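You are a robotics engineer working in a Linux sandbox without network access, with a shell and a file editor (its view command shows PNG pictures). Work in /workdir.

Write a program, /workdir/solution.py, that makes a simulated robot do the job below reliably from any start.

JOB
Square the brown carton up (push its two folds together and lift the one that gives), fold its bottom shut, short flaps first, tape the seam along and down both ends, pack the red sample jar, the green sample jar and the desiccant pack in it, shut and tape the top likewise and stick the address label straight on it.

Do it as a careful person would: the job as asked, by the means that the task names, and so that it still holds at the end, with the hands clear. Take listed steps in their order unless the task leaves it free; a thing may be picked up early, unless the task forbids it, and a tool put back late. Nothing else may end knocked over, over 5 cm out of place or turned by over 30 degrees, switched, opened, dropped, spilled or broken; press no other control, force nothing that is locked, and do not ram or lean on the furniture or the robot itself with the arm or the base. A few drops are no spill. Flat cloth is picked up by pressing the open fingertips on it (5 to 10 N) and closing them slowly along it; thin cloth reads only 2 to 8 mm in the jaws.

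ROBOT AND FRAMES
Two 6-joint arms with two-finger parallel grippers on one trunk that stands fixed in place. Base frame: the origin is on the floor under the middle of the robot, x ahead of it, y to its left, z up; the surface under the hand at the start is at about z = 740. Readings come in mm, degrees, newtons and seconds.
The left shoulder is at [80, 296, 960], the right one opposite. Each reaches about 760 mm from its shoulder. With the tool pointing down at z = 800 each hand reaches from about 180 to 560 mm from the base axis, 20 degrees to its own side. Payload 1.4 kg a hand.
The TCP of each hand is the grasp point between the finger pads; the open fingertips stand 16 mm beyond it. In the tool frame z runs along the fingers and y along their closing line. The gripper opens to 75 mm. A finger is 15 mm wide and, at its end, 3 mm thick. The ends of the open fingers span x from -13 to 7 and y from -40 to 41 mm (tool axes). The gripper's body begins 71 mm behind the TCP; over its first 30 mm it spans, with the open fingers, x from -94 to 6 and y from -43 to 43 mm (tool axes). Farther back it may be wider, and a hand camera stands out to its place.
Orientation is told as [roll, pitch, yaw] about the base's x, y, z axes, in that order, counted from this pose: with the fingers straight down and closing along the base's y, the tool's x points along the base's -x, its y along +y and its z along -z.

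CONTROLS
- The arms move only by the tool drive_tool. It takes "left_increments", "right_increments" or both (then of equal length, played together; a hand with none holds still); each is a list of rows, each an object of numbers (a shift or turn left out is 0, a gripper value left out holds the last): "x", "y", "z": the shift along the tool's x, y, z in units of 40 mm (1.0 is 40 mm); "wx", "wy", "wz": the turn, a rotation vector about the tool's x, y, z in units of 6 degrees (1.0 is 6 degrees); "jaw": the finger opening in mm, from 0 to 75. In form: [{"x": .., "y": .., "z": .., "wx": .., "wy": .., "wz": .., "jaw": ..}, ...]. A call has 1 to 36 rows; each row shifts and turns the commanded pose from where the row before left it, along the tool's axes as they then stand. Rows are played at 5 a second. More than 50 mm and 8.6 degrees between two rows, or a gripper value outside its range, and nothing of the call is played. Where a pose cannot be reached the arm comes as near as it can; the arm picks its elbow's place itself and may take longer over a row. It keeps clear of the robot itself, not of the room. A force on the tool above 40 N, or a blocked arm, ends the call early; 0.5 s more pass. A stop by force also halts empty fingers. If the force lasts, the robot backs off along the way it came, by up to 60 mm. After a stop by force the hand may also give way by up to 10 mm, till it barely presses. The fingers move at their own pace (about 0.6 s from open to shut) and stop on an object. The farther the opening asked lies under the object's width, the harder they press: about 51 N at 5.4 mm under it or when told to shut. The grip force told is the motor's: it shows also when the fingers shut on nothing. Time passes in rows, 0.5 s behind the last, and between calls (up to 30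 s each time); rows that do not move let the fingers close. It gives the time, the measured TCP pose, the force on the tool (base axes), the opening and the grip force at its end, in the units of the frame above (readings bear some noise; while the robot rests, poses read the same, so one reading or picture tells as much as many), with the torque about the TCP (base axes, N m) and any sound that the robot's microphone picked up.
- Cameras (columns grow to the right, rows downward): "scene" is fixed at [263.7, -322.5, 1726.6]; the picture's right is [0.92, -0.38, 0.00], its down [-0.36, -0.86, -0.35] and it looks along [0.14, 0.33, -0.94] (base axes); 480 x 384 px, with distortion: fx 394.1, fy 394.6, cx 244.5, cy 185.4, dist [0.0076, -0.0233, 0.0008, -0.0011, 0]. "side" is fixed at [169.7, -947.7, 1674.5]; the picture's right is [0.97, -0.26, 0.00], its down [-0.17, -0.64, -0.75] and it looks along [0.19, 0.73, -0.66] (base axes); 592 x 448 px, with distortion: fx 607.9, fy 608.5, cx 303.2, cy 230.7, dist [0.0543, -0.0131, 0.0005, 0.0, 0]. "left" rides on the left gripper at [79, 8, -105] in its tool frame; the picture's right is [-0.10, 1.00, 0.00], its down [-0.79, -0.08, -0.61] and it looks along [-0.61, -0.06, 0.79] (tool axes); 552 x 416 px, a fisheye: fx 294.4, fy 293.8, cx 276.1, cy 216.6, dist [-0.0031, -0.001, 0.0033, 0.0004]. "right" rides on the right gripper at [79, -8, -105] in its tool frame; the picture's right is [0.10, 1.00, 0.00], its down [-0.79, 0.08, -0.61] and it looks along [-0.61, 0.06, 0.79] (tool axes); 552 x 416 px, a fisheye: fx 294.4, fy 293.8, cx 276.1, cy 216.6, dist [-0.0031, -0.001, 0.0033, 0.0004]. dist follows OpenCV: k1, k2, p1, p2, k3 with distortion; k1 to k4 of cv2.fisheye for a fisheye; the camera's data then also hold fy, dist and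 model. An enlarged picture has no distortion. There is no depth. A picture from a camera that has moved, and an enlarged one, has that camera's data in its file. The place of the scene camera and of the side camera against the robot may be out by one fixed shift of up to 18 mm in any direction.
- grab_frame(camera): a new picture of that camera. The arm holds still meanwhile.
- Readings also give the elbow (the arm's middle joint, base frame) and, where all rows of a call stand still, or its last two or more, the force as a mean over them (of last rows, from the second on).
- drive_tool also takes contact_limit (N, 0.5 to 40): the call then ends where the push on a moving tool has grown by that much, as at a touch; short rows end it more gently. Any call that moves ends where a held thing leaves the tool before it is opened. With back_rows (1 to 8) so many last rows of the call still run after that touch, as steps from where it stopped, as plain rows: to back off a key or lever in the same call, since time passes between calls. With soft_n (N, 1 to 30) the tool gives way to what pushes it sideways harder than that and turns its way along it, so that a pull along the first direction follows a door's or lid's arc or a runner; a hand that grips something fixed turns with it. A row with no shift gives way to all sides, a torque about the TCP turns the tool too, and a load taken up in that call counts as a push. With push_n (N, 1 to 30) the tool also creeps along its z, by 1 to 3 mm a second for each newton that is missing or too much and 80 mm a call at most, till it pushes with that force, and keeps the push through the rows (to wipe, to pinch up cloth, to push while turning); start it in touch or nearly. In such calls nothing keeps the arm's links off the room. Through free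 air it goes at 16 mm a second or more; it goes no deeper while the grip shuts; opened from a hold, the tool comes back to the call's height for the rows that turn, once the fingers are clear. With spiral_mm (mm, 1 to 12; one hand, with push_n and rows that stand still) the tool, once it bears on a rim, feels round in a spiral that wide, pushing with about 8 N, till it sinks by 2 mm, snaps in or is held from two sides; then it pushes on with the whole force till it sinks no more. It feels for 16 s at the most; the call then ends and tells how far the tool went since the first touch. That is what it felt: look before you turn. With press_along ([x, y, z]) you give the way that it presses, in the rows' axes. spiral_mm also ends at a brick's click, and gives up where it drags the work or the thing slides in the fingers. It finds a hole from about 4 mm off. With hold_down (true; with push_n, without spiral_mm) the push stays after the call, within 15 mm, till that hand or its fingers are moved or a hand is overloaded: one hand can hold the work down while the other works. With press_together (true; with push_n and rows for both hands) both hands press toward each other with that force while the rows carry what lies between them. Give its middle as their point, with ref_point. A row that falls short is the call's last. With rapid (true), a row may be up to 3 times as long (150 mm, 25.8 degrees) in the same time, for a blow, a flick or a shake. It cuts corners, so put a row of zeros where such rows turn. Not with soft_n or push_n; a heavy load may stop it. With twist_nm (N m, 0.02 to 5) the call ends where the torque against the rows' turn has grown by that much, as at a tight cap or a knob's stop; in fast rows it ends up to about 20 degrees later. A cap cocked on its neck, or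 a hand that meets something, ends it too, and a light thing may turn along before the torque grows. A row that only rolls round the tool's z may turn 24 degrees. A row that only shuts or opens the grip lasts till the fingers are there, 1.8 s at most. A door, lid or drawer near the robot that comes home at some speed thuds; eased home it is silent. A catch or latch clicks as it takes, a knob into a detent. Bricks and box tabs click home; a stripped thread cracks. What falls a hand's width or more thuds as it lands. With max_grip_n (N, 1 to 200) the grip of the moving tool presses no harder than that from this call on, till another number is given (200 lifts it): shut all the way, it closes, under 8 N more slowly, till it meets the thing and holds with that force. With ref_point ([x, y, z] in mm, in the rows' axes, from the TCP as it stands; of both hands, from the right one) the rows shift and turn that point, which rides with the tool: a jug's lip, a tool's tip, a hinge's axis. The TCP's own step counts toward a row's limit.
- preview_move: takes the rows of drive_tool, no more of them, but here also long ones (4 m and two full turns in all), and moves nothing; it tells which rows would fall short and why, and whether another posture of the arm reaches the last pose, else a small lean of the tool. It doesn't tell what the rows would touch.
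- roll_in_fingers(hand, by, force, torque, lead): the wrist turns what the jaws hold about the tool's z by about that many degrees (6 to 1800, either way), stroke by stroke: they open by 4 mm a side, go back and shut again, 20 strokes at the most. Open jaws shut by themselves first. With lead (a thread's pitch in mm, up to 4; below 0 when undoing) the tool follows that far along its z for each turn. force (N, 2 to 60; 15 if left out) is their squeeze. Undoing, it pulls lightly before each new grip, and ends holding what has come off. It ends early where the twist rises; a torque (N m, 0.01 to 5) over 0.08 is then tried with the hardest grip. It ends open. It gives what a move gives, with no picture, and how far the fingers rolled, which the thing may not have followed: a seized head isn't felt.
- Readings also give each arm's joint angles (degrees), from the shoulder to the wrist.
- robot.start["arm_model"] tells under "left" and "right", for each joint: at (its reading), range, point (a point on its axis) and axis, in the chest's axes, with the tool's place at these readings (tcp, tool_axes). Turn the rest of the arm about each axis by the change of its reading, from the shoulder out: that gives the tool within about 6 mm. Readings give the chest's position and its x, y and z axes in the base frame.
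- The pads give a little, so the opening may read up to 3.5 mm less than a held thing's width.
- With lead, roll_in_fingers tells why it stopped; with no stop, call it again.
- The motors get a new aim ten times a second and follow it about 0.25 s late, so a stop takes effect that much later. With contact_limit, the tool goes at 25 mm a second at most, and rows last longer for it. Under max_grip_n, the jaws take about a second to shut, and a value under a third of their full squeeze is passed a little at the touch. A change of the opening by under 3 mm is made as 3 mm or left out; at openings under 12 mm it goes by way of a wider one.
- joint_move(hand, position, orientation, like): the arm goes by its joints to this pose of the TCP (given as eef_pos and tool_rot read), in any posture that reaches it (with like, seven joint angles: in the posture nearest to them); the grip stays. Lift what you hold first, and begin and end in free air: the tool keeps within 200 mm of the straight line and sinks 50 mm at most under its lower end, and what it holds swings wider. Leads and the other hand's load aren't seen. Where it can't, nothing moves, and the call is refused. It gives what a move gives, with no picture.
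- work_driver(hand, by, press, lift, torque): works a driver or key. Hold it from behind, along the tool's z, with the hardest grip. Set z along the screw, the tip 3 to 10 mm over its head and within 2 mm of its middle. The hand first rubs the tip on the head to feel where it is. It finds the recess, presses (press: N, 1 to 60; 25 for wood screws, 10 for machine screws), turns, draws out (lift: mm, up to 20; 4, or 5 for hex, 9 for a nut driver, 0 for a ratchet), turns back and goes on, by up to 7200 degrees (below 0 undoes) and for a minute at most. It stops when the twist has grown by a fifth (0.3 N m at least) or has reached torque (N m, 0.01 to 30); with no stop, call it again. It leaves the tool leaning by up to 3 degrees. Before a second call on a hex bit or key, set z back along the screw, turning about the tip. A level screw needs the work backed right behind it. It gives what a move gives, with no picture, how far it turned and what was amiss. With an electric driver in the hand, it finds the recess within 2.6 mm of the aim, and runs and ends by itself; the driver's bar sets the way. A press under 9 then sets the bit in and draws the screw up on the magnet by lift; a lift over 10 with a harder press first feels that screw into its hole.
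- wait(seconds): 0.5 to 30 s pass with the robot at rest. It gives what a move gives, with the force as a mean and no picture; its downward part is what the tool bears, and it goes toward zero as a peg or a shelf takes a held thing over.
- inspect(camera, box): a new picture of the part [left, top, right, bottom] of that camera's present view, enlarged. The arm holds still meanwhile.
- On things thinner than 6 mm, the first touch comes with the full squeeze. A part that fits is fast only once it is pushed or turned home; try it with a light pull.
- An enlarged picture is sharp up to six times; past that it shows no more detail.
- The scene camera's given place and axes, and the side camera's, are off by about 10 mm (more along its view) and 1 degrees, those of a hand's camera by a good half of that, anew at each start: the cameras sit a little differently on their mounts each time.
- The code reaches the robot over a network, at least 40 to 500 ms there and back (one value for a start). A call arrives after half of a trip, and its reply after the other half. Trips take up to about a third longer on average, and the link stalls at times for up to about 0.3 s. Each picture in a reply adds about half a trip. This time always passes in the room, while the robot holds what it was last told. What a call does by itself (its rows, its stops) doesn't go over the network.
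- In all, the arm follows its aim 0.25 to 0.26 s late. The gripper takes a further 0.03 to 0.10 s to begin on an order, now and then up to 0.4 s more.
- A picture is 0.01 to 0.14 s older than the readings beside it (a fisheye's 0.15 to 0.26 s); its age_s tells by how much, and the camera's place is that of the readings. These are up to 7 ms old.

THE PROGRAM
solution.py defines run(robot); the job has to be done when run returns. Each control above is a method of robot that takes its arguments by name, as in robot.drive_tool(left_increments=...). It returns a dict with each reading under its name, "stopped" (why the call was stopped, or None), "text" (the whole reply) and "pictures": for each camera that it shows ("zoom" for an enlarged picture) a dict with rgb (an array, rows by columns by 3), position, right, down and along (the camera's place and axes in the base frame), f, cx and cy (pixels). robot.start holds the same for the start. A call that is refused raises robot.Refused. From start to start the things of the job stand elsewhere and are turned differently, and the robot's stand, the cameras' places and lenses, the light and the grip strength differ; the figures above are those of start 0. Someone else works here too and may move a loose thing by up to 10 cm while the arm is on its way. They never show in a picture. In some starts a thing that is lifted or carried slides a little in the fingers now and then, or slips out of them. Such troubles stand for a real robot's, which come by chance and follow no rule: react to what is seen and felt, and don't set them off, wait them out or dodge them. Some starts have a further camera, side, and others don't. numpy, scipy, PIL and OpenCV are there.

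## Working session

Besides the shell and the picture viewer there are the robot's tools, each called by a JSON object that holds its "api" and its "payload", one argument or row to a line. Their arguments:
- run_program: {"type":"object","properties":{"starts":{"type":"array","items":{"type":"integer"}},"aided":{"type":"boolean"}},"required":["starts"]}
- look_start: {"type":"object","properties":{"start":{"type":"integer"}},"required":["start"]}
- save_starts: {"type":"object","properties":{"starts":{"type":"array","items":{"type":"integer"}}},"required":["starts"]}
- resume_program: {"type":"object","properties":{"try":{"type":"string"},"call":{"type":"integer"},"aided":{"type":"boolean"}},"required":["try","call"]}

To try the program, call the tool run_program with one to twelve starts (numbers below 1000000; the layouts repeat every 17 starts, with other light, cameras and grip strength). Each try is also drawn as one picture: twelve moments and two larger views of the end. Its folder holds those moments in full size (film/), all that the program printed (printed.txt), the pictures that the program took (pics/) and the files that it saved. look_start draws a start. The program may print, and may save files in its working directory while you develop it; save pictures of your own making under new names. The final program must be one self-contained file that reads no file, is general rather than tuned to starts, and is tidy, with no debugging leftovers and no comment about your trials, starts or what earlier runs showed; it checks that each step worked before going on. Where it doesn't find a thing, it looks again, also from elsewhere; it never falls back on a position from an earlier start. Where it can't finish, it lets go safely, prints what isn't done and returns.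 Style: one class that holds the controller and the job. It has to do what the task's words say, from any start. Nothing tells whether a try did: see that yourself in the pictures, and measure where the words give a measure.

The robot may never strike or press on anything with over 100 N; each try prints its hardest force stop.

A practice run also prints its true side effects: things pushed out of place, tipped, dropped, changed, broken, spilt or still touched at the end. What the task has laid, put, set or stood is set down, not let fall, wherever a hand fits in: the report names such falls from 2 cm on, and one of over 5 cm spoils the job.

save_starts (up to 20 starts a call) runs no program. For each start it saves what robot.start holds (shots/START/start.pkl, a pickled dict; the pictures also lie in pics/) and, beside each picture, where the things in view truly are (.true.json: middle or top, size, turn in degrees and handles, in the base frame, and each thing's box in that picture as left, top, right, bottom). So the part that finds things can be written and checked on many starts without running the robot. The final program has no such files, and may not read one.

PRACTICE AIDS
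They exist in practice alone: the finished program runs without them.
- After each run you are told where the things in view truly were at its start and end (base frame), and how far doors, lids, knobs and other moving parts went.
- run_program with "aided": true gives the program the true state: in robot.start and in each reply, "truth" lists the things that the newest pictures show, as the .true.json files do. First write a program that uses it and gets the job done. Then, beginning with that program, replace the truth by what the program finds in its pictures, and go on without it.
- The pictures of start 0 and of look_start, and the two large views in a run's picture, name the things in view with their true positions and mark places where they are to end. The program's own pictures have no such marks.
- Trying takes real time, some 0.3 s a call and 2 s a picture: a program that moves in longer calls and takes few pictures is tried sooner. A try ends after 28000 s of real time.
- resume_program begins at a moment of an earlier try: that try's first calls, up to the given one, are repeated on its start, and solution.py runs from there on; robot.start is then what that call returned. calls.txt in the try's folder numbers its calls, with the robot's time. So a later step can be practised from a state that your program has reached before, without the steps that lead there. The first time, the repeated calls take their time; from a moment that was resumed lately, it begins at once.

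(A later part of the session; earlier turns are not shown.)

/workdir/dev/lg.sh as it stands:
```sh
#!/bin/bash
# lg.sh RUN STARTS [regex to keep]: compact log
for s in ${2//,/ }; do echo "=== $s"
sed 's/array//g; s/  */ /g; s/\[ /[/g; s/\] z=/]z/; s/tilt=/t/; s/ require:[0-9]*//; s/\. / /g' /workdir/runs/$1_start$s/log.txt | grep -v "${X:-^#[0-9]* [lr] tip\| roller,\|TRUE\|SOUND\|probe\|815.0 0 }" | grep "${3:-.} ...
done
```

{"api": "run_program", "payload": {
  "starts": [2,6,10,11,12,13,14,15,16],
  "aided": true
}}

```text
start 2: the program ran to its end; ended at 494 s after 219 calls; force stops 0; side effects: none; picture: runs/092_start2/film.png
truly, at the start (base frame, mm): brown carton middle [500.0, -211.0, 742.0], turned -73.0 degrees; red sample jar middle [569.0, 140.0, 760.0], turned 179.0 degrees; brown carton inside top [458.0, -224.0, 823.0], turned -73.0 degrees; green sample jar middle [451.0, 72.0, 760.0], turned 68.0 degrees; desiccant pack middle [564.0, 8.0, 752.0], turned 129.0 degrees; address label middle [703.0, 62.0, 815.0], turned -123.0 degrees; brown carton left bottom flap middle [407.0, -203.0, 748.0], turned to 0.0 degrees (shut 90.0, open 0.0); brown carton front bottom flap middle [413.0, -238.0, 742.0], turned to 0.0 degrees (shut 90.0, open 0.0); brown carton left wall middle [490.0, -178.0, 748.0], turned to 2.0 degrees (shut 90.0, open 0.0); brown carton back bottom flap middle [459.0, -391.0, 751.0], turned to 0.0 degrees (shut 90.0, open 0.0); brown carton left top flap middle [574.0, -153.0, 748.0], turned to 0.0 degrees (shut 90.0, open 0.0); brown carton front top flap middle [588.0, -185.0, 742.0], turned to 0.0 degrees (shut 90.0, open 0.0); brown carton back wall middle [547.0, -365.0, 751.0], turned to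 178.0 degrees (shut 90.0, open 0.0); brown carton back top flap middle [634.0, -338.0, 751.0], turned to 0.0 degrees (shut 90.0, open 0.0)
truly, at the end (base frame, mm): brown carton middle [400.0, -153.0, 871.0], turned -89.0 degrees; red sample jar middle [569.0, 140.0, 760.0], turned 179.0 degrees; brown carton inside top [482.0, -152.0, 916.0], turned -89.0 degrees; green sample jar middle [450.0, 136.0, 760.0], turned 69.0 degrees; desiccant pack middle [432.0, 253.0, 752.0], turned -122.0 degrees; address label middle [703.0, 62.0, 815.0], turned -123.0 degrees; brown carton left bottom flap middle [479.0, -79.0, 916.0], turned to 92.8 degrees (shut 90.0, open 0.0); brown carton left wall middle [481.0, -38.0, 871.0], turned to 87.6 degrees (shut 90.0, open 0.0); brown carton back bottom flap middle [564.0, -157.0, 963.0], turned to -0.9 degrees (shut 90.0, open 0.0); brown carton back wall middle [563.0, -157.0, 871.0], turned to 92.4 degrees (shut 90.0, open 0.0); brown carton front bottom flap middle [399.0, -153.0, 963.0], turned to -1.4 degrees (shut 90.0, open 0.0); brown carton left top flap middle [481.0, -38.0, 784.0], turned to 0.0 degrees (shut 90.0, open 0.0); brown carton right bottom flap middle [484.0, -231.0, 915.0], turned to 94.1 degrees (shut 90.0, open 0.0); brown carton back top flap middle [563.0, -158.0, 780.0], turned to 1.4 degrees (shut 90.0, open 0.0); label feeder middle [725.0, 48.0, 777.0], turned -123.0 degrees; brown carton front top flap middle [400.0, -153.0, 780.0], turned to 0.1 degrees (shut 90.0, open 0.0)
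truly, parts that move: brown carton left bottom flap turns from 90 (shut) to 0 (open) degrees: 0 at the start, 0 to 139.7 on the way, 92.8 at the end; brown carton front bottom flap turns from 90 (shut) to 0 (open) degrees: 0 at the start, -2.5 to 0.2 on the way, -1.4 at the end; brown carton left wall turns from 90 (shut) to 0 (open) degrees: 2 at the start, 2 to 101.6 on the way, 87.6 at the end; brown carton back bottom flap turns from 90 (shut) to 0 (open) degrees: 0 at the start, -2.1 to 0 on the way, -0.9 at the end; brown carton left top flap turns from 90 (shut) to 0 (open) degrees: 0 at the start, 0 to 0 on the way, 0 at the end; brown carton front top flap turns from 90 (shut) to 0 (open) degrees: 0 at the start, 0 to 1.4 on the way, 0.1 at the end; brown carton back wall turns from 90 (shut) to 0 (open) degrees: 178 at the start, 78.4 to 178 on the way, 92.4 at the end; brown carton back top flap turns from 90 (shut) to 0 (open) degrees: 0 at the start, 0 to 1.4 on the way, 1.4 at the end

start 6: the program ran to its end; ended at 1211 s after 546 calls; force stops 0; side effects: none; picture: runs/092_start6/film.png
truly, at the start (base frame, mm): brown carton middle [510.0, -117.0, 742.0], turned -66.0 degrees; red sample jar middle [423.0, 61.0, 760.0], turned 62.0 degrees; brown carton inside top [469.0, -135.0, 823.0], turned -66.0 degrees; green sample jar middle [309.0, 303.0, 760.0], turned -32.0 degrees; desiccant pack middle [393.0, 156.0, 752.0], turned 158.0 degrees; address label middle [574.0, 134.0, 815.0], turned -88.0 degrees; brown carton left bottom flap middle [416.0, -121.0, 748.0], turned to 0.0 degrees (shut 90.0, open 0.0); brown carton front bottom flap middle [426.0, -154.0, 742.0], turned to 0.0 degrees (shut 90.0, open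 0.0); brown carton left wall middle [495.0, -85.0, 748.0], turned to 2.0 degrees (shut 90.0, open 0.0); label feeder middle [600.0, 135.0, 777.0], turned -88.0 degrees; brown carton back bottom flap middle [491.0, -300.0, 751.0], turned to 0.0 degrees (shut 90.0, open 0.0); brown carton left top flap middle [575.0, -50.0, 748.0], turned to 0.0 degrees (shut 90.0, open 0.0); brown carton front top flap middle [593.0, -80.0, 742.0], turned to 0.0 degrees (shut 90.0, open 0.0); brown carton right bottom flap middle [509.0, -331.0, 745.0], turned to -0.0 degrees (shut 90.0, open 0.0); brown carton back wall middle [575.0, -263.0, 751.0], turned to 178.0 degrees (shut 90.0, open 0.0); brown carton right wall middle [589.0, -296.0, 745.0], turned to 2.0 degrees (shut 90.0, open 0.0)
truly, at the end (base frame, mm): brown carton middle [402.0, -209.0, 792.0], turned 146.0 degrees; red sample jar middle [506.0, -174.0, 767.0], turned -4.0 degrees; brown carton inside top [448.0, -141.0, 748.0], turned 146.0 degrees; green sample jar middle [458.0, -145.0, 763.0], turned -73.0 degrees; desiccant pack middle [397.0, -107.0, 759.0], turned -38.0 degrees; address label middle [428.0, -171.0, 845.0], turned -124.0 degrees; label feeder middle [600.0, 135.0, 777.0], turned -88.0 degrees; brown carton front top flap middle [425.0, -175.0, 843.0], turned to 90.2 degrees (shut 90.0, open 0.0); brown carton right top flap middle [384.0, -98.0, 839.0], turned to 89.9 degrees (shut 90.0, open 0.0)
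truly, parts that move: brown carton left bottom flap turns from 90 (shut) to 0 (open) degrees: 0 at the start, 0 to 139.2 on the way, 89.7 at the end; brown carton front bottom flap turns from 90 (shut) to 0 (open) degrees: 0 at the start, -2.4 to 90.3 on the way, 90 at the end; brown carton left wall turns from 90 (shut) to 0 (open) degrees: 2 at the start, 2 to 100.2 on the way, 89.7 at the end; brown carton back bottom flap turns from 90 (shut) to 0 (open) degrees: 0 at the start, -2.1 to 90.3 on the way, 90 at the end; brown carton left top flap turns from 90 (shut) to 0 (open) degrees: 0 at the start, 0 to 128.9 on the way, 89.9 at the end; brown carton front top flap turns from 90 (shut) to 0 (open) degrees: 0 at the start, -2.4 to 90.3 on the way, 90.2 at the end; brown carton right bottom flap turns from 90 (shut) to 0 (open) degrees: -0 at the start, -0 to 138.5 on the way, 89.7 at the end; brown carton back wall turns from 90 (shut) to 0 (open) degrees: 178 at the start, 79.8 to 178 on the way, 90.3 at the end

start 10: the program ran to its end; ended at 362 s after 188 calls; force stops 4, the hardest at 40 N; side effects: parcel label feed is still touched; picture: runs/092_start10/film.png
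truly, at the start (base frame, mm): brown carton middle [344.0, -38.0, 742.0], turned -88.0 degrees; red sample jar middle [287.0, 152.0, 760.0], turned -107.0 degrees; brown carton inside top [299.0, -39.0, 823.0], turned -88.0 degrees; green sample jar middle [457.0, 312.0, 760.0], turned -74.0 degrees; desiccant pack middle [322.0, 253.0, 752.0], turned -69.0 degrees; address label middle [459.0, 185.0, 815.0], turned -97.0 degrees; brown carton left wall middle [343.0, -3.0, 748.0], turned to 2.0 degrees (shut 90.0, open 0.0); brown carton front bottom flap middle [252.0, -41.0, 742.0], turned to 0.0 degrees (shut 90.0, open 0.0); brown carton left bottom flap middle [255.0, -5.0, 748.0], turned to 0.0 degrees (shut 90.0, open 0.0); brown carton back wall middle [348.0, -198.0, 751.0], turned to 178.0 degrees (shut 90.0, open 0.0); label feeder middle [484.0, 182.0, 777.0], turned -97.0 degrees; brown carton front top flap middle [435.0, -36.0, 742.0], turned to 0.0 degrees (shut 90.0, open 0.0); brown carton left top flap middle [430.0, -1.0, 748.0], turned to 0.0 degrees (shut 90.0, open 0.0); brown carton back bottom flap middle [257.0, -200.0, 751.0], turned to 0.0 degrees (shut 90.0, open 0.0); brown carton back top flap middle [439.0, -195.0, 751.0], turned to 0.0 degrees (shut 90.0, open 0.0); blue tape gun middle [470.0, -398.0, 769.0], turned 2.0 degrees
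truly, at the end (base frame, mm): brown carton middle [440.0, -23.0, 742.0], turned -102.0 degrees; red sample jar middle [287.0, 152.0, 760.0], turned -107.0 degrees; brown carton inside top [396.0, -14.0, 823.0], turned -102.0 degrees; green sample jar middle [457.0, 312.0, 760.0], turned -74.0 degrees; desiccant pack middle [322.0, 253.0, 752.0], turned -69.0 degrees; address label middle [459.0, 185.0, 815.0], turned -97.0 degrees; label feeder middle [484.0, 181.0, 777.0], turned -97.0 degrees; brown carton left wall middle [451.0, 29.0, 795.0], turned to 38.0 degrees (shut 90.0, open 0.0); brown carton left bottom flap middle [365.0, 47.0, 795.0], turned to 0.0 degrees (shut 90.0, open 0.0); brown carton left top flap middle [536.0, 11.0, 795.0], turned to 0.0 degrees (shut 90.0, open 0.0); brown carton front bottom flap middle [350.0, -4.0, 742.0], turned to 0.1 degrees (shut 90.0, open 0.0); brown carton front top flap middle [529.0, -42.0, 742.0], turned to 0.2 degrees (shut 90.0, open 0.0); brown carton back wall middle [414.0, -146.0, 844.0], turned to 142.0 degrees (shut 90.0, open 0.0); brown carton back bottom flap middle [324.0, -128.0, 844.0], turned to 0.0 degrees (shut 90.0, open 0.0); brown carton back top flap middle [503.0, -165.0, 844.0], turned to 0.0 degrees (shut 90.0, open 0.0); brown carton right wall middle [403.0, -199.0, 792.0], turned to 38.0 degrees (shut 90.0, open 0.0)
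truly, parts that move: brown carton left wall turns from 90 (shut) to 0 (open) degrees: 2 at the start, 2 to 102.5 on the way, 38 at the end; brown carton front bottom flap turns from 90 (shut) to 0 (open) degrees: 0 at the start, 0 to 0.2 on the way, 0.1 at the end; brown carton left bottom flap turns from 90 (shut) to 0 (open) degrees: 0 at the start, 0 to 0 on the way, 0 at the end; brown carton back wall turns from 90 (shut) to 0 (open) degrees: 178 at the start, 77.5 to 178 on the way, 142 at the end; brown carton front top flap turns from 90 (shut) to 0 (open) degrees: 0 at the start, 0 to 0.2 on the way, 0.2 at the end; brown carton left top flap turns from 90 (shut) to 0 (open) degrees: 0 at the start, 0 to 0 on the way, 0 at the end; brown carton back bottom flap turns from 90 (shut) to 0 (open) degrees: 0 at the start, 0 to 0 on the way, 0 at the end; brown carton back top flap turns from 90 (shut) to 0 (open) degrees: 0 at the start, 0 to 0 on the way, 0 at the end

start 11: the program ran to its end; ended at 1131 s after 514 calls; force stops 0; side effects: none; picture: runs/092_start11/film.png
truly, at the start (base frame, mm): red sample jar middle [366.0, 53.0, 760.0], turned -166.0 degrees; brown carton inside top [467.0, -120.0, 823.0], turned -90.0 degrees; green sample jar middle [372.0, 137.0, 760.0], turned -15.0 degrees; desiccant pack middle [530.0, 259.0, 752.0], turned 138.0 degrees; address label middle [627.0, 140.0, 815.0], turned -90.0 degrees; brown carton left bottom flap middle [425.0, -85.0, 748.0], turned to 0.0 degrees (shut 90.0, open 0.0); brown carton front bottom flap middle [421.0, -120.0, 742.0], turned to 0.0 degrees (shut 90.0, open 0.0); brown carton back bottom flap middle [421.0, -280.0, 751.0], turned to 0.0 degrees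 (shut 90.0, open 0.0); brown carton left wall middle [512.0, -85.0, 748.0], turned to 2.0 degrees (shut 90.0, open 0.0); brown carton right bottom flap middle [424.0, -315.0, 745.0], turned to -0.0 degrees (shut 90.0, open 0.0); brown carton back wall middle [512.0, -280.0, 751.0], turned to 178.0 degrees (shut 90.0, open 0.0); brown carton left top flap middle [599.0, -85.0, 748.0], turned to 0.0 degrees (shut 90.0, open 0.0); brown carton right wall middle [512.0, -315.0, 745.0], turned to 2.0 degrees (shut 90.0, open 0.0); brown carton front top flap middle [603.0, -120.0, 742.0], turned to 0.0 degrees (shut 90.0, open 0.0); brown carton back top flap middle [603.0, -280.0, 751.0], turned to 0.0 degrees (shut 90.0, open 0.0); brown carton right top flap middle [599.0, -315.0, 745.0], turned to -0.0 degrees (shut 90.0, open 0.0)
truly, at the end (base frame, mm): brown carton middle [416.0, -202.0, 792.0], turned 146.0 degrees; red sample jar middle [527.0, -170.0, 767.0], turned -156.0 degrees; brown carton inside top [462.0, -135.0, 748.0], turned 146.0 degrees; green sample jar middle [480.0, -139.0, 765.0], turned -45.0 degrees; desiccant pack middle [415.0, -100.0, 759.0], turned -40.0 degrees; address label middle [441.0, -167.0, 845.0], turned -124.0 degrees; brown carton front top flap middle [439.0, -168.0, 843.0], turned to 90.2 degrees (shut 90.0, open 0.0); label feeder middle [653.0, 140.0, 777.0], turned -90.0 degrees; brown carton right top flap middle [399.0, -91.0, 839.0], turned to 89.9 degrees (shut 90.0, open 0.0); brown carton right wall middle [365.0, -68.0, 792.0], turned to 89.8 degrees (shut 90.0, open 0.0); brown carton back top flap middle [485.0, -100.0, 843.0], turned to 90.0 degrees (shut 90.0, open 0.0)
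truly, parts that move: brown carton left bottom flap turns from 90 (shut) to 0 (open) degrees: 0 at the start, 0 to 138.9 on the way, 89.7 at the end; brown carton front bottom flap turns from 90 (shut) to 0 (open) degrees: 0 at the start, -2.8 to 90.3 on the way, 90 at the end; brown carton back bottom flap turns from 90 (shut) to 0 (open) degrees: 0 at the start, -2.7 to 90.3 on the way, 90 at the end; brown carton left wall turns from 90 (shut) to 0 (open) degrees: 2 at the start, 2 to 101.7 on the way, 89.8 at the end; brown carton right bottom flap turns from 90 (shut) to 0 (open) degrees: -0 at the start, -0 to 137.4 on the way, 89.7 at the end; brown carton back wall turns from 90 (shut) to 0 (open) degrees: 178 at the start, 78.3 to 178 on the way, 90.2 at the end; brown carton left top flap turns from 90 (shut) to 0 (open) degrees: 0 at the start, 0 to 128.8 on the way, 89.9 at the end; brown carton right wall turns from 90 (shut) to 0 (open) degrees: 2 at the start, 2 to 101.7 on the way, 89.8 at the end

start 12: the program ran to its end; ended at 488 s after 222 calls; force stops 0; side effects: none; picture: runs/092_start12/film.png
truly, at the start (base frame, mm): brown carton middle [463.0, -155.0, 742.0], turned -7.0 degrees; red sample jar middle [401.0, 271.0, 760.0], turned -14.0 degrees; brown carton inside top [458.0, -200.0, 823.0], turned -7.0 degrees; green sample jar middle [405.0, 54.0, 760.0], turned 136.0 degrees; desiccant pack middle [381.0, 156.0, 752.0], turned -98.0 degrees; address label middle [569.0, 68.0, 815.0], turned -109.0 degrees; brown carton left wall middle [428.0, -151.0, 748.0], turned to 2.0 degrees (shut 90.0, open 0.0); brown carton left bottom flap middle [418.0, -238.0, 748.0], turned to 0.0 degrees (shut 90.0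, open 0.0); brown carton front bottom flap middle [453.0, -246.0, 742.0], turned to 0.0 degrees (shut 90.0, open 0.0); brown carton left top flap middle [439.0, -64.0, 748.0], turned to 0.0 degrees (shut 90.0, open 0.0); brown carton front top flap middle [474.0, -65.0, 742.0], turned to 0.0 degrees (shut 90.0, open 0.0); label feeder middle [593.0, 59.0, 777.0], turned -109.0 degrees; brown carton back wall middle [622.0, -174.0, 751.0], turned to 178.0 degrees (shut 90.0, open 0.0); brown carton back bottom flap middle [611.0, -265.0, 751.0], turned to 0.0 degrees (shut 90.0, open 0.0); brown carton back top flap middle [633.0, -83.0, 751.0], turned to 0.0 degrees (shut 90.0, open 0.0); brown carton right bottom flap middle [647.0, -265.0, 745.0], turned to -0.0 degrees (shut 90.0, open 0.0)
truly, at the end (base frame, mm): brown carton middle [451.0, -91.0, 742.0], turned -103.0 degrees; red sample jar middle [401.0, 271.0, 760.0], turned -14.0 degrees; brown carton inside top [408.0, -81.0, 824.0], turned -103.0 degrees; green sample jar middle [338.0, 182.0, 760.0], turned -178.0 degrees; desiccant pack middle [436.0, 177.0, 752.0], turned -122.0 degrees; address label middle [569.0, 68.0, 815.0], turned -109.0 degrees; brown carton back bottom flap middle [361.0, -80.0, 906.0], turned to 0.4 degrees (shut 90.0, open 0.0); brown carton left bottom flap middle [399.0, 4.0, 822.0], turned to 50.3 degrees (shut 90.0, open 0.0); brown carton left wall middle [477.0, 18.0, 824.0], turned to 86.3 degrees (shut 90.0, open 0.0); brown carton back wall middle [450.0, -101.0, 905.0], turned to 93.7 degrees (shut 90.0, open 0.0); brown carton right bottom flap middle [338.0, -189.0, 824.0], turned to -0.0 degrees (shut 90.0, open 0.0); brown carton right wall middle [423.0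, -209.0, 824.0], turned to 86.3 degrees (shut 90.0, open 0.0); label feeder middle [593.0, 59.0, 777.0], turned -109.0 degrees; brown carton left top flap middle [562.0, -3.0, 823.0], turned to 1.6 degrees (shut 90.0, open 0.0); brown carton back top flap middle [538.0, -122.0, 905.0], turned to 0.0 degrees (shut 90.0, open 0.0)
truly, parts that move: brown carton left wall turns from 90 (shut) to 0 (open) degrees: 2 at the start, 2 to 99.8 on the way, 86.3 at the end; brown carton left bottom flap turns from 90 (shut) to 0 (open) degrees: 0 at the start, 0 to 88.6 on the way, 50.3 at the end; brown carton front bottom flap turns from 90 (shut) to 0 (open) degrees: 0 at the start, -4 to 0.1 on the way, -0.7 at the end; brown carton left top flap turns from 90 (shut) to 0 (open) degrees: 0 at the start, 0 to 3.5 on the way, 1.6 at the end; brown carton front top flap turns from 90 (shut) to 0 (open) degrees: 0 at the start, 0 to 0.3 on the way, 0.3 at the end; brown carton back wall turns from 90 (shut) to 0 (open) degrees: 178 at the start, 80.2 to 178 on the way, 93.7 at the end; brown carton back bottom flap turns from 90 (shut) to 0 (open) degrees: 0 at the start, 0 to 0.5 on the way, 0.4 at the end; brown carton back top flap turns from 90 (shut) to 0 (open) degrees: 0 at the start, 0 to 0 on the way, 0 at the end

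start 13: the program ran to its end; ended at 1263 s after 582 calls; force stops 0; side effects: none; picture: runs/092_start13/film.png
truly, at the start (base frame, mm): brown carton middle [512.0, -220.0, 742.0], turned -90.0 degrees; red sample jar middle [628.0, -69.0, 760.0], turned 99.0 degrees; brown carton inside top [467.0, -220.0, 823.0], turned -90.0 degrees; green sample jar middle [409.0, 80.0, 760.0], turned -90.0 degrees; desiccant pack middle [499.0, 64.0, 752.0], turned -16.0 degrees; address label middle [627.0, 40.0, 815.0], turned -90.0 degrees; brown carton left bottom flap middle [424.0, -185.0, 748.0], turned to 0.0 degrees (shut 90.0, open 0.0); brown carton front bottom flap middle [421.0, -220.0, 742.0], turned to 0.0 degrees (shut 90.0, open 0.0); brown carton back bottom flap middle [421.0, -380.0, 751.0], turned to 0.0 degrees (shut 90.0, open 0.0); brown carton left wall middle [512.0, -185.0, 748.0], turned to 2.0 degrees (shut 90.0, open 0.0); brown carton back wall middle [512.0, -380.0, 751.0], turned to 178.0 degrees (shut 90.0, open 0.0); brown carton left top flap middle [599.0, -185.0, 748.0], turned to 0.0 degrees (shut 90.0, open 0.0); brown carton front top flap middle [603.0, -220.0, 742.0], turned to 0.0 degrees (shut 90.0, open 0.0); brown carton back top flap middle [603.0, -380.0, 751.0], turned to 0.0 degrees (shut 90.0, open 0.0)
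truly, at the end (base frame, mm): brown carton middle [406.0, -288.0, 792.0], turned 143.0 degrees; red sample jar middle [512.0, -264.0, 767.0], turned 1.0 degrees; brown carton inside top [455.0, -223.0, 748.0], turned 143.0 degrees; green sample jar middle [473.0, -230.0, 765.0], turned -126.0 degrees; desiccant pack middle [409.0, -188.0, 759.0], turned 140.0 degrees; address label middle [429.0, -246.0, 845.0], turned -124.0 degrees; brown carton right top flap middle [394.0, -176.0, 839.0], turned to 89.8 degrees (shut 90.0, open 0.0); brown carton front top flap middle [431.0, -255.0, 843.0], turned to 90.1 degrees (shut 90.0, open 0.0); brown carton back top flap middle [480.0, -189.0, 843.0], turned to 90.1 degrees (shut 90.0, open 0.0); brown carton right wall middle [362.0, -152.0, 792.0], turned to 89.7 degrees (shut 90.0, open 0.0); brown carton left top flap middle [516.0, -268.0, 839.0], turned to 89.8 degrees (shut 90.0, open 0.0)
truly, parts that move: brown carton left bottom flap turns from 90 (shut) to 0 (open) degrees: 0 at the start, 0 to 138.3 on the way, 89.7 at the end; brown carton front bottom flap turns from 90 (shut) to 0 (open) degrees: 0 at the start, -2.4 to 90.3 on the way, 90 at the end; brown carton back bottom flap turns from 90 (shut) to 0 (open) degrees: 0 at the start, -2.1 to 90.3 on the way, 90 at the end; brown carton left wall turns from 90 (shut) to 0 (open) degrees: 2 at the start, 2 to 97 on the way, 89.7 at the end; brown carton back wall turns from 90 (shut) to 0 (open) degrees: 178 at the start, 83 to 178 on the way, 90.3 at the end; brown carton left top flap turns from 90 (shut) to 0 (open) degrees: 0 at the start, 0 to 128.8 on the way, 89.8 at the end; brown carton front top flap turns from 90 (shut) to 0 (open) degrees: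 0 at the start, -1.2 to 90.3 on the way, 90.1 at the end; brown carton back top flap turns from 90 (shut) to 0 (open) degrees: 0 at the start, 0 to 90.3 on the way, 90.1 at the end

start 14: the program ran to its end; ended at 1139 s after 518 calls; force stops 0; side effects: none; picture: runs/092_start14/film.png
truly, at the start (base frame, mm): red sample jar middle [450.0, 153.0, 760.0], turned -171.0 degrees; brown carton inside top [450.0, -33.0, 823.0], turned -93.0 degrees; green sample jar middle [495.0, 326.0, 760.0], turned -4.0 degrees; desiccant pack middle [417.0, 257.0, 752.0], turned -98.0 degrees; address label middle [673.0, 240.0, 815.0], turned -97.0 degrees; brown carton front bottom flap middle [404.0, -30.0, 742.0], turned to 0.0 degrees (shut 90.0, open 0.0); brown carton left bottom flap middle [410.0, 4.0, 748.0], turned to 0.0 degrees (shut 90.0, open 0.0); brown carton back bottom flap middle [395.0, -190.0, 751.0], turned to 0.0 degrees (shut 90.0, open 0.0); brown carton right bottom flap middle [397.0, -225.0, 745.0], turned to -0.0 degrees (shut 90.0, open 0.0); brown carton left wall middle [497.0, 0.0, 748.0], turned to 2.0 degrees (shut 90.0, open 0.0); brown carton back wall middle [487.0, -195.0, 751.0], turned to 178.0 degrees (shut 90.0, open 0.0); brown carton right wall middle [485.0, -230.0, 745.0], turned to 2.0 degrees (shut 90.0, open 0.0); brown carton left top flap middle [584.0, -5.0, 748.0], turned to 0.0 degrees (shut 90.0, open 0.0); brown carton front top flap middle [586.0, -40.0, 742.0], turned to 0.0 degrees (shut 90.0, open 0.0); brown carton back top flap middle [578.0, -200.0, 751.0], turned to 0.0 degrees (shut 90.0, open 0.0); brown carton right top flap middle [572.0, -235.0, 745.0], turned to -0.0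 degrees (shut 90.0, open 0.0)
truly, at the end (base frame, mm): brown carton middle [409.0, -214.0, 792.0], turned 146.0 degrees; red sample jar middle [516.0, -180.0, 767.0], turned 137.0 degrees; brown carton inside top [455.0, -146.0, 748.0], turned 146.0 degrees; green sample jar middle [470.0, -152.0, 765.0], turned -36.0 degrees; desiccant pack middle [408.0, -112.0, 759.0], turned -38.0 degrees; address label middle [435.0, -178.0, 845.0], turned -124.0 degrees; brown carton front top flap middle [432.0, -180.0, 843.0], turned to 90.2 degrees (shut 90.0, open 0.0); label feeder middle [698.0, 237.0, 777.0], turned -97.0 degrees; brown carton right top flap middle [391.0, -103.0, 839.0], turned to 89.9 degrees (shut 90.0, open 0.0)
truly, parts that move: brown carton front bottom flap turns from 90 (shut) to 0 (open) degrees: 0 at the start, -2.6 to 90.3 on the way, 90 at the end; brown carton left bottom flap turns from 90 (shut) to 0 (open) degrees: 0 at the start, 0 to 139 on the way, 89.7 at the end; brown carton back bottom flap turns from 90 (shut) to 0 (open) degrees: 0 at the start, -2.2 to 90.3 on the way, 90 at the end; brown carton right bottom flap turns from 90 (shut) to 0 (open) degrees: -0 at the start, -0 to 138.3 on the way, 89.7 at the end; brown carton left wall turns from 90 (shut) to 0 (open) degrees: 2 at the start, 2 to 99.6 on the way, 89.8 at the end; brown carton back wall turns from 90 (shut) to 0 (open) degrees: 178 at the start, 80.4 to 178 on the way, 90.2 at the end; brown carton right wall turns from 90 (shut) to 0 (open) degrees: 2 at the start, 2 to 99.6 on the way, 89.8 at the end; brown carton left top flap turns from 90 (shut) to 0 (open) degrees: 0 at the start, 0 to 128.8 on the way, 89.9 at the end

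start 15: the program ran to its end; ended at 1263 s after 591 calls; force stops 0; side effects: none; picture: runs/092_start15/film.png
truly, at the start (base frame, mm): brown carton middle [415.0, -103.0, 742.0], turned -56.0 degrees; red sample jar middle [335.0, 162.0, 760.0], turned -137.0 degrees; brown carton inside top [378.0, -128.0, 823.0], turned -56.0 degrees; green sample jar middle [440.0, 202.0, 760.0], turned -28.0 degrees; desiccant pack middle [476.0, 100.0, 752.0], turned 27.0 degrees; address label middle [538.0, 218.0, 815.0], turned -91.0 degrees; brown carton left bottom flap middle [323.0, -122.0, 748.0], turned to 0.0 degrees (shut 90.0, open 0.0); label feeder middle [564.0, 218.0, 777.0], turned -91.0 degrees; brown carton front bottom flap middle [339.0, -154.0, 742.0], turned to 0.0 degrees (shut 90.0, open 0.0); brown carton left wall middle [395.0, -74.0, 748.0], turned to 2.0 degrees (shut 90.0, open 0.0); brown carton left top flap middle [468.0, -25.0, 748.0], turned to 0.0 degrees (shut 90.0, open 0.0); brown carton front top flap middle [491.0, -53.0, 742.0], turned to 0.0 degrees (shut 90.0, open 0.0); brown carton back bottom flap middle [427.0, -287.0, 751.0], turned to 0.0 degrees (shut 90.0, open 0.0); brown carton back wall middle [503.0, -236.0, 751.0], turned to 178.0 degrees (shut 90.0, open 0.0); brown carton right bottom flap middle [450.0, -314.0, 745.0], turned to -0.0 degrees (shut 90.0, open 0.0); brown carton right wall middle [523.0, -266.0, 745.0], turned to 2.0 degrees (shut 90.0, open 0.0)
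truly, at the end (base frame, mm): brown carton middle [398.0, -207.0, 792.0], turned 145.0 degrees; red sample jar middle [506.0, -177.0, 767.0], turned 144.0 degrees; brown carton inside top [446.0, -141.0, 748.0], turned 145.0 degrees; green sample jar middle [457.0, -144.0, 763.0], turned -173.0 degrees; desiccant pack middle [396.0, -107.0, 759.0], turned -39.0 degrees; address label middle [425.0, -174.0, 845.0], turned -126.0 degrees; label feeder middle [564.0, 218.0, 777.0], turned -91.0 degrees; brown carton front top flap middle [422.0, -174.0, 843.0], turned to 90.2 degrees (shut 90.0, open 0.0); brown carton right top flap middle [384.0, -96.0, 839.0], turned to 89.9 degrees (shut 90.0, open 0.0); brown carton back top flap middle [469.0, -107.0, 843.0], turned to 90.0 degrees (shut 90.0, open 0.0)
truly, parts that move: brown carton left bottom flap turns from 90 (shut) to 0 (open) degrees: 0 at the start, 0 to 139.7 on the way, 89.7 at the end; brown carton front bottom flap turns from 90 (shut) to 0 (open) degrees: 0 at the start, -2.1 to 90.3 on the way, 90 at the end; brown carton left wall turns from 90 (shut) to 0 (open) degrees: 2 at the start, 2 to 101.1 on the way, 89.8 at the end; brown carton left top flap turns from 90 (shut) to 0 (open) degrees: 0 at the start, 0 to 128.8 on the way, 89.9 at the end; brown carton front top flap turns from 90 (shut) to 0 (open) degrees: 0 at the start, -1.8 to 90.3 on the way, 90.2 at the end; brown carton back bottom flap turns from 90 (shut) to 0 (open) degrees: 0 at the start, -2.2 to 90.3 on the way, 90 at the end; brown carton back wall turns from 90 (shut) to 0 (open) degrees: 178 at the start, 78.9 to 178 on the way, 90.2 at the end; brown carton right bottom flap turns from 90 (shut) to 0 (open) degrees: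 -0 at the start, -0 to 137.6 on the way, 89.7 at the end

start 16: the program ran to its end; ended at 1198 s after 533 calls; force stops 0; side effects: none; picture: runs/092_start16/film.png
truly, at the start (base frame, mm): brown carton middle [512.0, -170.0, 742.0], turned -90.0 degrees; red sample jar middle [367.0, 44.0, 760.0], turned -23.0 degrees; brown carton inside top [467.0, -170.0, 823.0], turned -90.0 degrees; green sample jar middle [420.0, 181.0, 760.0], turned -123.0 degrees; desiccant pack middle [524.0, 170.0, 752.0], turned 40.0 degrees; address label middle [627.0, 90.0, 815.0], turned -90.0 degrees; brown carton left bottom flap middle [425.0, -135.0, 748.0], turned to 0.0 degrees (shut 90.0, open 0.0); brown carton front bottom flap middle [421.0, -170.0, 742.0], turned to 0.0 degrees (shut 90.0, open 0.0); brown carton left wall middle [512.0, -135.0, 748.0], turned to 2.0 degrees (shut 90.0, open 0.0); brown carton back bottom flap middle [421.0, -330.0, 751.0], turned to 0.0 degrees (shut 90.0, open 0.0); brown carton right bottom flap middle [424.0, -365.0, 745.0], turned to -0.0 degrees (shut 90.0, open 0.0); brown carton left top flap middle [599.0, -135.0, 748.0], turned to 0.0 degrees (shut 90.0, open 0.0); brown carton back wall middle [512.0, -330.0, 751.0], turned to 178.0 degrees (shut 90.0, open 0.0); brown carton front top flap middle [603.0, -170.0, 742.0], turned to 0.0 degrees (shut 90.0, open 0.0); brown carton right wall middle [512.0, -365.0, 745.0], turned to 2.0 degrees (shut 90.0, open 0.0); brown carton back top flap middle [603.0, -330.0, 751.0], turned to 0.0 degrees (shut 90.0, open 0.0)
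truly, at the end (base frame, mm): brown carton middle [401.0, -208.0, 792.0], turned 148.0 degrees; red sample jar middle [507.0, -170.0, 767.0], turned -148.0 degrees; brown carton inside top [444.0, -138.0, 748.0], turned 148.0 degrees; green sample jar middle [463.0, -145.0, 765.0], turned 72.0 degrees; desiccant pack middle [395.0, -108.0, 759.0], turned 143.0 degrees; address label middle [424.0, -176.0, 845.0], turned -122.0 degrees; brown carton front top flap middle [423.0, -173.0, 843.0], turned to 90.1 degrees (shut 90.0, open 0.0); brown carton right top flap middle [380.0, -98.0, 839.0], turned to 89.9 degrees (shut 90.0, open 0.0); brown carton back top flap middle [466.0, -103.0, 843.0], turned to 90.0 degrees (shut 90.0, open 0.0); brown carton left top flap middle [509.0, -178.0, 839.0], turned to 89.9 degrees (shut 90.0, open 0.0)
truly, parts that move: brown carton left bottom flap turns from 90 (shut) to 0 (open) degrees: 0 at the start, 0 to 138.3 on the way, 89.7 at the end; brown carton front bottom flap turns from 90 (shut) to 0 (open) degrees: 0 at the start, -2.4 to 90.3 on the way, 90 at the end; brown carton left wall turns from 90 (shut) to 0 (open) degrees: 2 at the start, 2 to 102.6 on the way, 89.8 at the end; brown carton back bottom flap turns from 90 (shut) to 0 (open) degrees: 0 at the start, -2.1 to 90.3 on the way, 90 at the end; brown carton right bottom flap turns from 90 (shut) to 0 (open) degrees: -0 at the start, -0 to 135.8 on the way, 89.7 at the end; brown carton left top flap turns from 90 (shut) to 0 (open) degrees: 0 at the start, 0 to 128.9 on the way, 89.9 at the end; brown carton back wall turns from 90 (shut) to 0 (open) degrees: 178 at the start, 77.4 to 178 on the way, 90.2 at the end; brown carton front top flap turns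 from 90 (shut) to 0 (open) degrees: 0 at the start, -1.5 to 90.3 on the way, 90.1 at the end
```

```bash
cd /workdir; for s in 2 6 11 12 13 14 15 16; do echo "== $s"; sed 's/array//g; s/  */ /g; s/\[ /[/g' runs/092_start$s/log.txt | grep -B1 -m1 'stand_up$' | head -1| cut -c1-150; grep "TROUBLE\|STOP\|SHORT\|CRASH" runs/092_start$s/log.txt | cut -c1-170 | head -3; done; X=zzz W=190 bash dev/lg.sh 092 10 | head -50
```

```text
== 2
#115 seen [454 -122 2 86 -1 54 0 2] | lbf=55 rw=86 [453.6 -120.1 -87.7] z=824 tilt=0
#166 TROUBLE the right hand cannot reach [ 439. -151.  997.] fold_far:1327 move:387
#177 TROUBLE the right hand cannot reach [ 451. -149. 1046.] fold_far:1326 approach:556 transit:504
#188 TROUBLE the right hand cannot reach [ 451. -148. 1046.] fold_far:1326 approach:556 transit:504
== 6
#131 seen [449 -94 0 87 0 55 1 0] | lbf=57 rw=87 [448.7 -94.1 -89.8] z=824 tilt=0
== 11
#116 seen [459 -126 -3 87 1 55 1 1] | lbf=50 rw=87 [457.4 -126.8 -92.8] z=824 tilt=0
== 12
#186 seen [450 -95 -12 86 0 55 1 2] | lbf=50 rw=86 [449.3 -94.4 -102.1] z=824 tilt=0
#186 TROUBLE no posture fits stand_up:1212 choose:544 require:51
#193 TROUBLE no posture fits stand_up:1212 choose:544 require:51
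#200 TROUBLE no posture fits stand_up:1212 choose:544 require:51
== 13
#149 seen [456 -176 1 88 1 55 0 1] | lbf=56 rw=87 [455. -176.7 -89.1] z=824 tilt=0
== 14
#104 seen [457 -79 0 87 -2 55 2 0] | lbf=57 rw=87 [456.5 -77.6 -89.6] z=824 tilt=0
== 15
#117 seen [464 -133 -5 88 1 55 1 1] | lbf=57 rw=87 [462.5 -133.7 -94.9] z=824 tilt=0
#308 SHORT left hand out of reach, approached as far as the arm can: row 1 (row 1: the arm can't take that pose from this posture; short by 0.0 mm and 3.0 degrees)
#308 TROUBLE a move fell short pack:1685 put_aside:1671 carry:1618 set_down:1625 release:405 grip:402 drive:348
#528 TROUBLE the label is not in the fingers stick_label:1744 require:51
== 16
#134 seen [457 -130 -1 88 1 55 1 1] | lbf=54 rw=87 [456.4 -126.8 -90.9] z=824 tilt=0
#63 STOP stopped in row 22 (left hand): the arm was blocked (hand on something outside); the commanded pose is now the measured one
#63 TROUBLE stopped in row 22 (left hand): the arm was blocked (hand on something outside); the commanded pose is now the measured one open_flat:1199 drag:1136 move:390 p
=== 10
 >calibrate
gauge [-5.7 6.6 -0.3] >survey
#45 seen [341 -111 2 2 0 1 0 0] | [340.3 -111.4 -88.3]z746 t0? >open_flat
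#70 seen [435 -222 2 1 2 0 1 0] | [386.5 -166.6 -88.3]z746 t0? >open_flat
#100 seen [432 -197 2 39 6 2 1 6] | [430.9 -198.3 -89.3]z794 t0? >lock_tube
#105 lock_tube:1172 l tip=[404.7 -0.5 748.6] e=[-1.5 1.4 4.6] er=[-0.3 -0.1 -0.1] F=[-3.2 1.9 1.9] w=0.0
#105 lock_tube:1172 r tip=[414.7 -345.3 843.4] e=[-1.3 -2 2.3] er=[0.1 -1.1 -0.1] F=[-5.5 2.2 -0.2] w=75.0
#106 lock_tube:1173 l tip=[400.4 -3.9 740.9] e=[-6.1 12.6 -2.7] er=[1.4 1.2 0.2] F=[-5.9 10.7 7.6] w=0.0
#106 lock_tube:1173 r tip=[415.9 -337.3 843.6] e=[0.3 -9 2.5] er=[-0.3 -0.8 -0.4] F=[3.9 -7.4 2.1] w=75.0
#107 lock_tube:1174 l tip=[400.9 -4.3 741.2] e=[-5.5 12 -2.3] er=[1.7 1.9 1 ] F=[-1.6 6.9 7.2] w=0.0
#107 lock_tube:1174 r tip=[412.8 -218.7 924.8] e=[-0.1 12.5 23.3] er=[5 -0.1 -1.1] F=[-0.4 -0.9 6.8] w=74.8
#108 lock_tube:1176 l tip=[400.8 -3.9 740.9] e=[-5.6 12.4 -2.6] er=[1.8 1.9 1.1] F=[-2 8.4 7.3] w=0.0
#108 lock_tube:1176 r tip=[412.7 -214.8 926.2] e=[-0.3 16.2 39.5] er=[6.4 -0.3 -1.8] F=[3.3 -2.7 16.8] w=74.2
#109 lock_tube:1176 l tip=[401.1 -3.7 740.8] e=[-5.4 12.6 -2.7] er=[1.8 1.9 1.2] F=[-3.2 8.3 7.7] w=0.0
#109 lock_tube:1176 r tip=[415.7 -336.2 819.2] e=[3.3 -96.8 -63.5] er=[-27.8 -0.4 3.3] F=[-0.9 -10.8 5.7] w=75.0
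#109 TROUBLE the tube does not get square lock_tube:1182
#110 snap rw=28 [429.9 -186.8 -88.3]z782 t1
#110 l tip=[401.1 -3.7 740.8] e=[-5.4 12.6 -2.7] er=[1.8 1.9 1.2] F=[-3.2 8.3 7.7] w=0.0
#110 r tip=[415.7 -336.2 819.2] e=[3.3 -96.8 -63.5] er=[-27.8 -0.4 3.3] F=[-0.9 -10.8 5.7] w=75.0
#120 seen [432 -186 2 27 3 1 2 4] | [430.4 -186.8 -88.3]z780 t0? >lock_tube
#125 lock_tube:1172 l tip=[404.5 19.3 746.8] e=[-0.4 2.2 2.7] er=[0.1 -0.2 -0.1] F=[-1.5 0.9 2.1] w=0.0
#125 lock_tube:1172 r tip=[417.9 -342.2 816.2] e=[0.6 -0.6 2.8] er=[0.1 -0.9 0.1] F=[-0.2 -0.7 0.3] w=75.0
#126 lock_tube:1173 l tip=[397.5 4.1 741 ] e=[-7.6 2.1 -2.9] er=[-0.1 1.2 -0.7] F=[-3 4 3.] w=0.0
#126 lock_tube:1173 r tip=[411.1 -315 813.6] e=[-5.1 11 -0.1] er=[2.7 1.9 -0.4] F=[4.3 -2.6 -1.9] w=75.0
#127 lock_tube:1174 l tip=[396.2 -2.4 741 ] e=[-8.8 -4.3 -2.9] er=[-0.3 1.2 -1.4] F=[-0.6 1.1 3.2] w=0.0
#127 lock_tube:1174 r tip=[413.4 -218.9 909.5] e=[0.5 -5.9 8.6] er=[1.4 -0.4 -0.4] F=[1.9 -8.2 4.4] w=75.0
#128 lock_tube:1176 l tip=[395.9 -2.3 740.8] e=[-9.1 -4.2 -3.1] er=[-0.2 1.3 -1.4] F=[-2.2 2.2 3.1] w=0.0
#128 lock_tube:1176 r tip=[412.7 -220.8 905.8] e=[-0.3 -8 19.7] er=[2.2 -0.5 -0.8] F=[2 -11.6 12.5] w=75.2
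#129 STOP stopped in row 4 (right hand): the force on the tool passed its limit at 40 N (the readings are from after the stop); the commanded pose is now the me
#129 lock_tube:1176 l tip=[396.1 -2.3 741.5] e=[0 0 0.] er=[0 0 0.] F=[-0.4 1.5 2 ] w=0.0
#129 lock_tube:1176 r tip=[415.8 -227.6 880.5] e=[0 0 0.] er=[0 0 0.] F=[0.8 -1.9 1.7] w=75.0
#129 TROUBLE stopped in row 4 (right hand): the force on the tool passed its limit at 40 N (the readings are from after the stop); the commanded pose is lock_tube:1176 move:390 play:364 driv
#130 snap rw=79 [435.2 -131.3 -86.3]z822 t0
#130 l tip=[396.1 -2.3 741.5] e=[0 0 0.] er=[0 0 0.] F=[-0.4 1.5 2 ] w=0.0
#130 r tip=[415.8 -227.6 880.5] e=[0 0 0.] er=[0 0 0.] F=[0.8 -1.9 1.7] w=75.0
#140 seen [407 -120 -7 39 9 0 0 6] | rw=38 [406.7 -121.2 -98.3]z792 t0 >lock_tube
#145 lock_tube:1172 l tip=[417.7 79.1 771.8] e=[6.2 2.7 27.6] er=[-0.6 -0.4 1.5] F=[-9.5 7.3 20.1] w=0.0
#145 lock_tube:1172 r tip=[367.4 -264.6 843.1] e=[-1.2 -1.9 2.1] er=[-0.1 -0.8 0.2] F=[-4.1 0.4 1 ] w=75.0
#146 lock_tube:1173 l tip=[421 80 768.6] e=[11.1 17.9 24.8] er=[1.5 -0.2 3.7] F=[-7.6 15.4 26.5] w=0.0
#146 lock_tube:1173 r tip=[369.7 -239.5 846.2] e=[-0.5 7.8 4.8] er=[2.5 0.1 0.1] F=[0.9 -0.5 -0.1] w=75.0
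#147 lock_tube:1174 l tip=[432.1 70.1 776.7] e=[21.9 8.8 31.8] er=[-2.4 -2.9 2.4] F=[-5 17 20.5] w=0.0
#147 lock_tube:1174 r tip=[382.1 -187.9 891.8] e=[-0.4 -33.7 -7.8] er=[-7.1 0.4 -2.2] F=[-0.9 -13.4 6.2] w=75.0
#148 lock_tube:1176 l tip=[432.4 68.8 775.5] e=[22.1 7.6 30.6] er=[-2.6 -3.1 2.1] F=[-5.3 13.7 19.4] w=0.0
#148 lock_tube:1176 r tip=[380.8 -194.5 885 ] e=[-1.7 -39.6 0.7] er=[-9.7 0.5 -2.4] F=[1 -13.9 13.3] w=75.0
#148 TROUBLE the tube does not get square lock_tube:1182
#149 snap rw=53 [424.5 -72.3 -101.3]z808 t0
#149 l tip=[432.4 68.8 775.5] e=[22.1 7.6 30.6] er=[-2.6 -3.1 2.1] F=[-5.3 13.7 19.4] w=0.0
#149 r tip=[380.8 -194.5 885 ] e=[-1.7 -39.6 0.7] er=[-9.7 0.5 -2.4] F=[1 -13.9 13.3] w=75.0
#159 seen [420 -85 -11 39 9 -1 -1 6] | rw=38 [420.4 -86.2 -101.3]z792 t0 >lock_tube
```

```bash
cd /workdir; for s in 2 6 11 12 13 15; do echo "== $s"; X=zzz W=190 bash dev/lg.sh 092 $s 'lock_tube:11\(7[346]\) r\|:1187 l' | tail -n +3 | cut -d' ' -f2,3,7- | sed 's/lock_tube://; s/ w=.*//'; done
```

```text
== 2
1173 r e=[-3.1 10.5 -0.8] er=[2.3 1.6 -0.1] F=[4.4 -2.8 -1 ]
1174 r e=[0.4 7.2 -1.1] er=[2.3 0.8 0.2] F=[4.8 -2.5 -0.2]
1176 r e=[1.8 3.1 1.4] er=[0.5 -0.3 0.2] F=[3.3 -2.6 4.6]
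1176 r e=[0.9 2.5 4.2] er=[0.9 -0.2 0.3] F=[-0.4 -3.1 24.9]
1187 l e=[3.2 4.4 6.4] er=[-0.5 -0.5 0.2] F=[-4.5 1.5 1.1]
== 6
1173 r e=[0.9 8 5.5] er=[2.1 0.4 0.1] F=[0.5 -1.3 0.9]
1174 r e=[-1.3 7 0.6] er=[2.3 1.4 0.3] F=[1.7 -2.1 -0.7]
1176 r e=[-1 2.4 -0 ] er=[0.1 0.1 0.4] F=[1.7 -0.8 3.8]
1176 r e=[-0 2.7 1.8] er=[0.4 -0.1 0.3] F=[0.3 -1.8 22.8]
1187 l e=[4.5 3.2 9.3] er=[-1 -1 0.3] F=[-3.4 1.9 1.8]
== 11
1173 r e=[-3.1 10 -1 ] er=[2.2 1.1 -0 ] F=[4.8 -4.3 -0.5]
1174 r e=[-0.2 8.2 -0.6] er=[2.4 0.8 0.2] F=[5.7 -3.6 0.2]
1176 r e=[0.9 2.1 -3 ] er=[-0.5 -0.2 0.6] F=[-0.2 -1.6 2.3]
1176 r e=[1.8 1.2 -1.9] er=[-0.3 -0.6 0.6] F=[-2 -0.7 21.3]
1187 l e=[2.1 6.1 4.5] er=[0.2 -0.6 0.8] F=[-4.5 1.8 1.2]
== 12
1173 r ] e=[-4.6 -19.3 1.3] er=[-2.6 0.9 -0.4] F=[0.5 -10.6 3.8]
1174 r e=[-2.3 15.2 26.3] er=[5.9 0.8 -0.9] F=[4 -3 8.6]
1176 r e=[-3 3.9 -2.4] er=[0.4 1.2 -0.2] F=[0.4 -1.6 3.3]
1176 r e=[-2.9 -3.1 -1.4] er=[0.3 1 -0.1] F=[1.4 -4.7 22 ]
1176 r e=[-2.5 -9 -0.9] er=[0.2 0.5 -0.4] F=[0.5 -6.5 23 ]
1176 r e=[-2.4 -13.4 0.2] er=[0.1 0.5 -0.4] F=[1 -9.2 24 ]
1187 l e=[-8.9 55.6 -16.6] er=[12 1.7 4.6] F=[-10.6 10.8 2.3]
1173 r ] e=[-3.2 6.2 3.6] er=[1.7 0.5 0.4] F=[-2.9 -1 -1.1]
1174 r e=[-3.8 7 1.2] er=[2.2 1 0.1] F=[0.7 -2.2 -0.3]
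1176 r e=[-1.6 2.1 -1.5] er=[-0.5 0.4 0.1] F=[1.3 -0.9 4.5]
1176 r e=[-1.3 -1.7 0 ] er=[-0.2 0 0.2] F=[-1.7 -3.9 21.3]
1176 r e=[-1.9 -4.4 -0.6] er=[-0.2 0.1 0.2] F=[0 -5.5 22.1]
1187 l e=[1 17.6 -4.4] er=[2.6 0.3 2.1] F=[-6.2 4.4 1.3]
== 13
1173 r e=[-1.2 9.6 1.5] er=[2.4 1.4 -0.3] F=[6.7 -4.1 -1.3]
1174 r e=[1.5 3.4 3.3] er=[1.6 0.5 -0.1] F=[3.9 -4 1.7]
1176 r e=[2.7 -0.4 -0.7] er=[-0.3 -0 0.2] F=[1.5 -3.6 3.5]
1176 r e=[3 0.3 -0.5] er=[-0.1 -0.2 0.2] F=[2.7 -2.6 22.1]
1187 l e=[6.6 0.1 8.6] er=[-0.7 -1 0.6] F=[-3.2 2.6 2.1]
== 15
1173 r e=[-0.4 9 1.3] er=[2.2 0.7 0.1] F=[6.2 -3.2 -1 ]
1174 r e=[-1.8 8.1 -1.9] er=[2.6 1 0.3] F=[0.6 -2.3 -0.1]
1176 r e=[1 3.9 -1.8] er=[-0.2 -0.2 0.5] F=[2.8 -2.6 4.2]
1176 r ] e=[2.2 7.5 0.8] er=[0.1 -0.4 0.1] F=[2.1 -0.2 22.7]
1176 r e=[2.8 8.6 1.4] er=[0.2 -0.5 0.1] F=[-0.6 0.7 22.6]
1187 l ] e=[7.3 2.4 7.6] er=[-1.2 -1.1 0.8] F=[-4.2 1.6 1.1]
```

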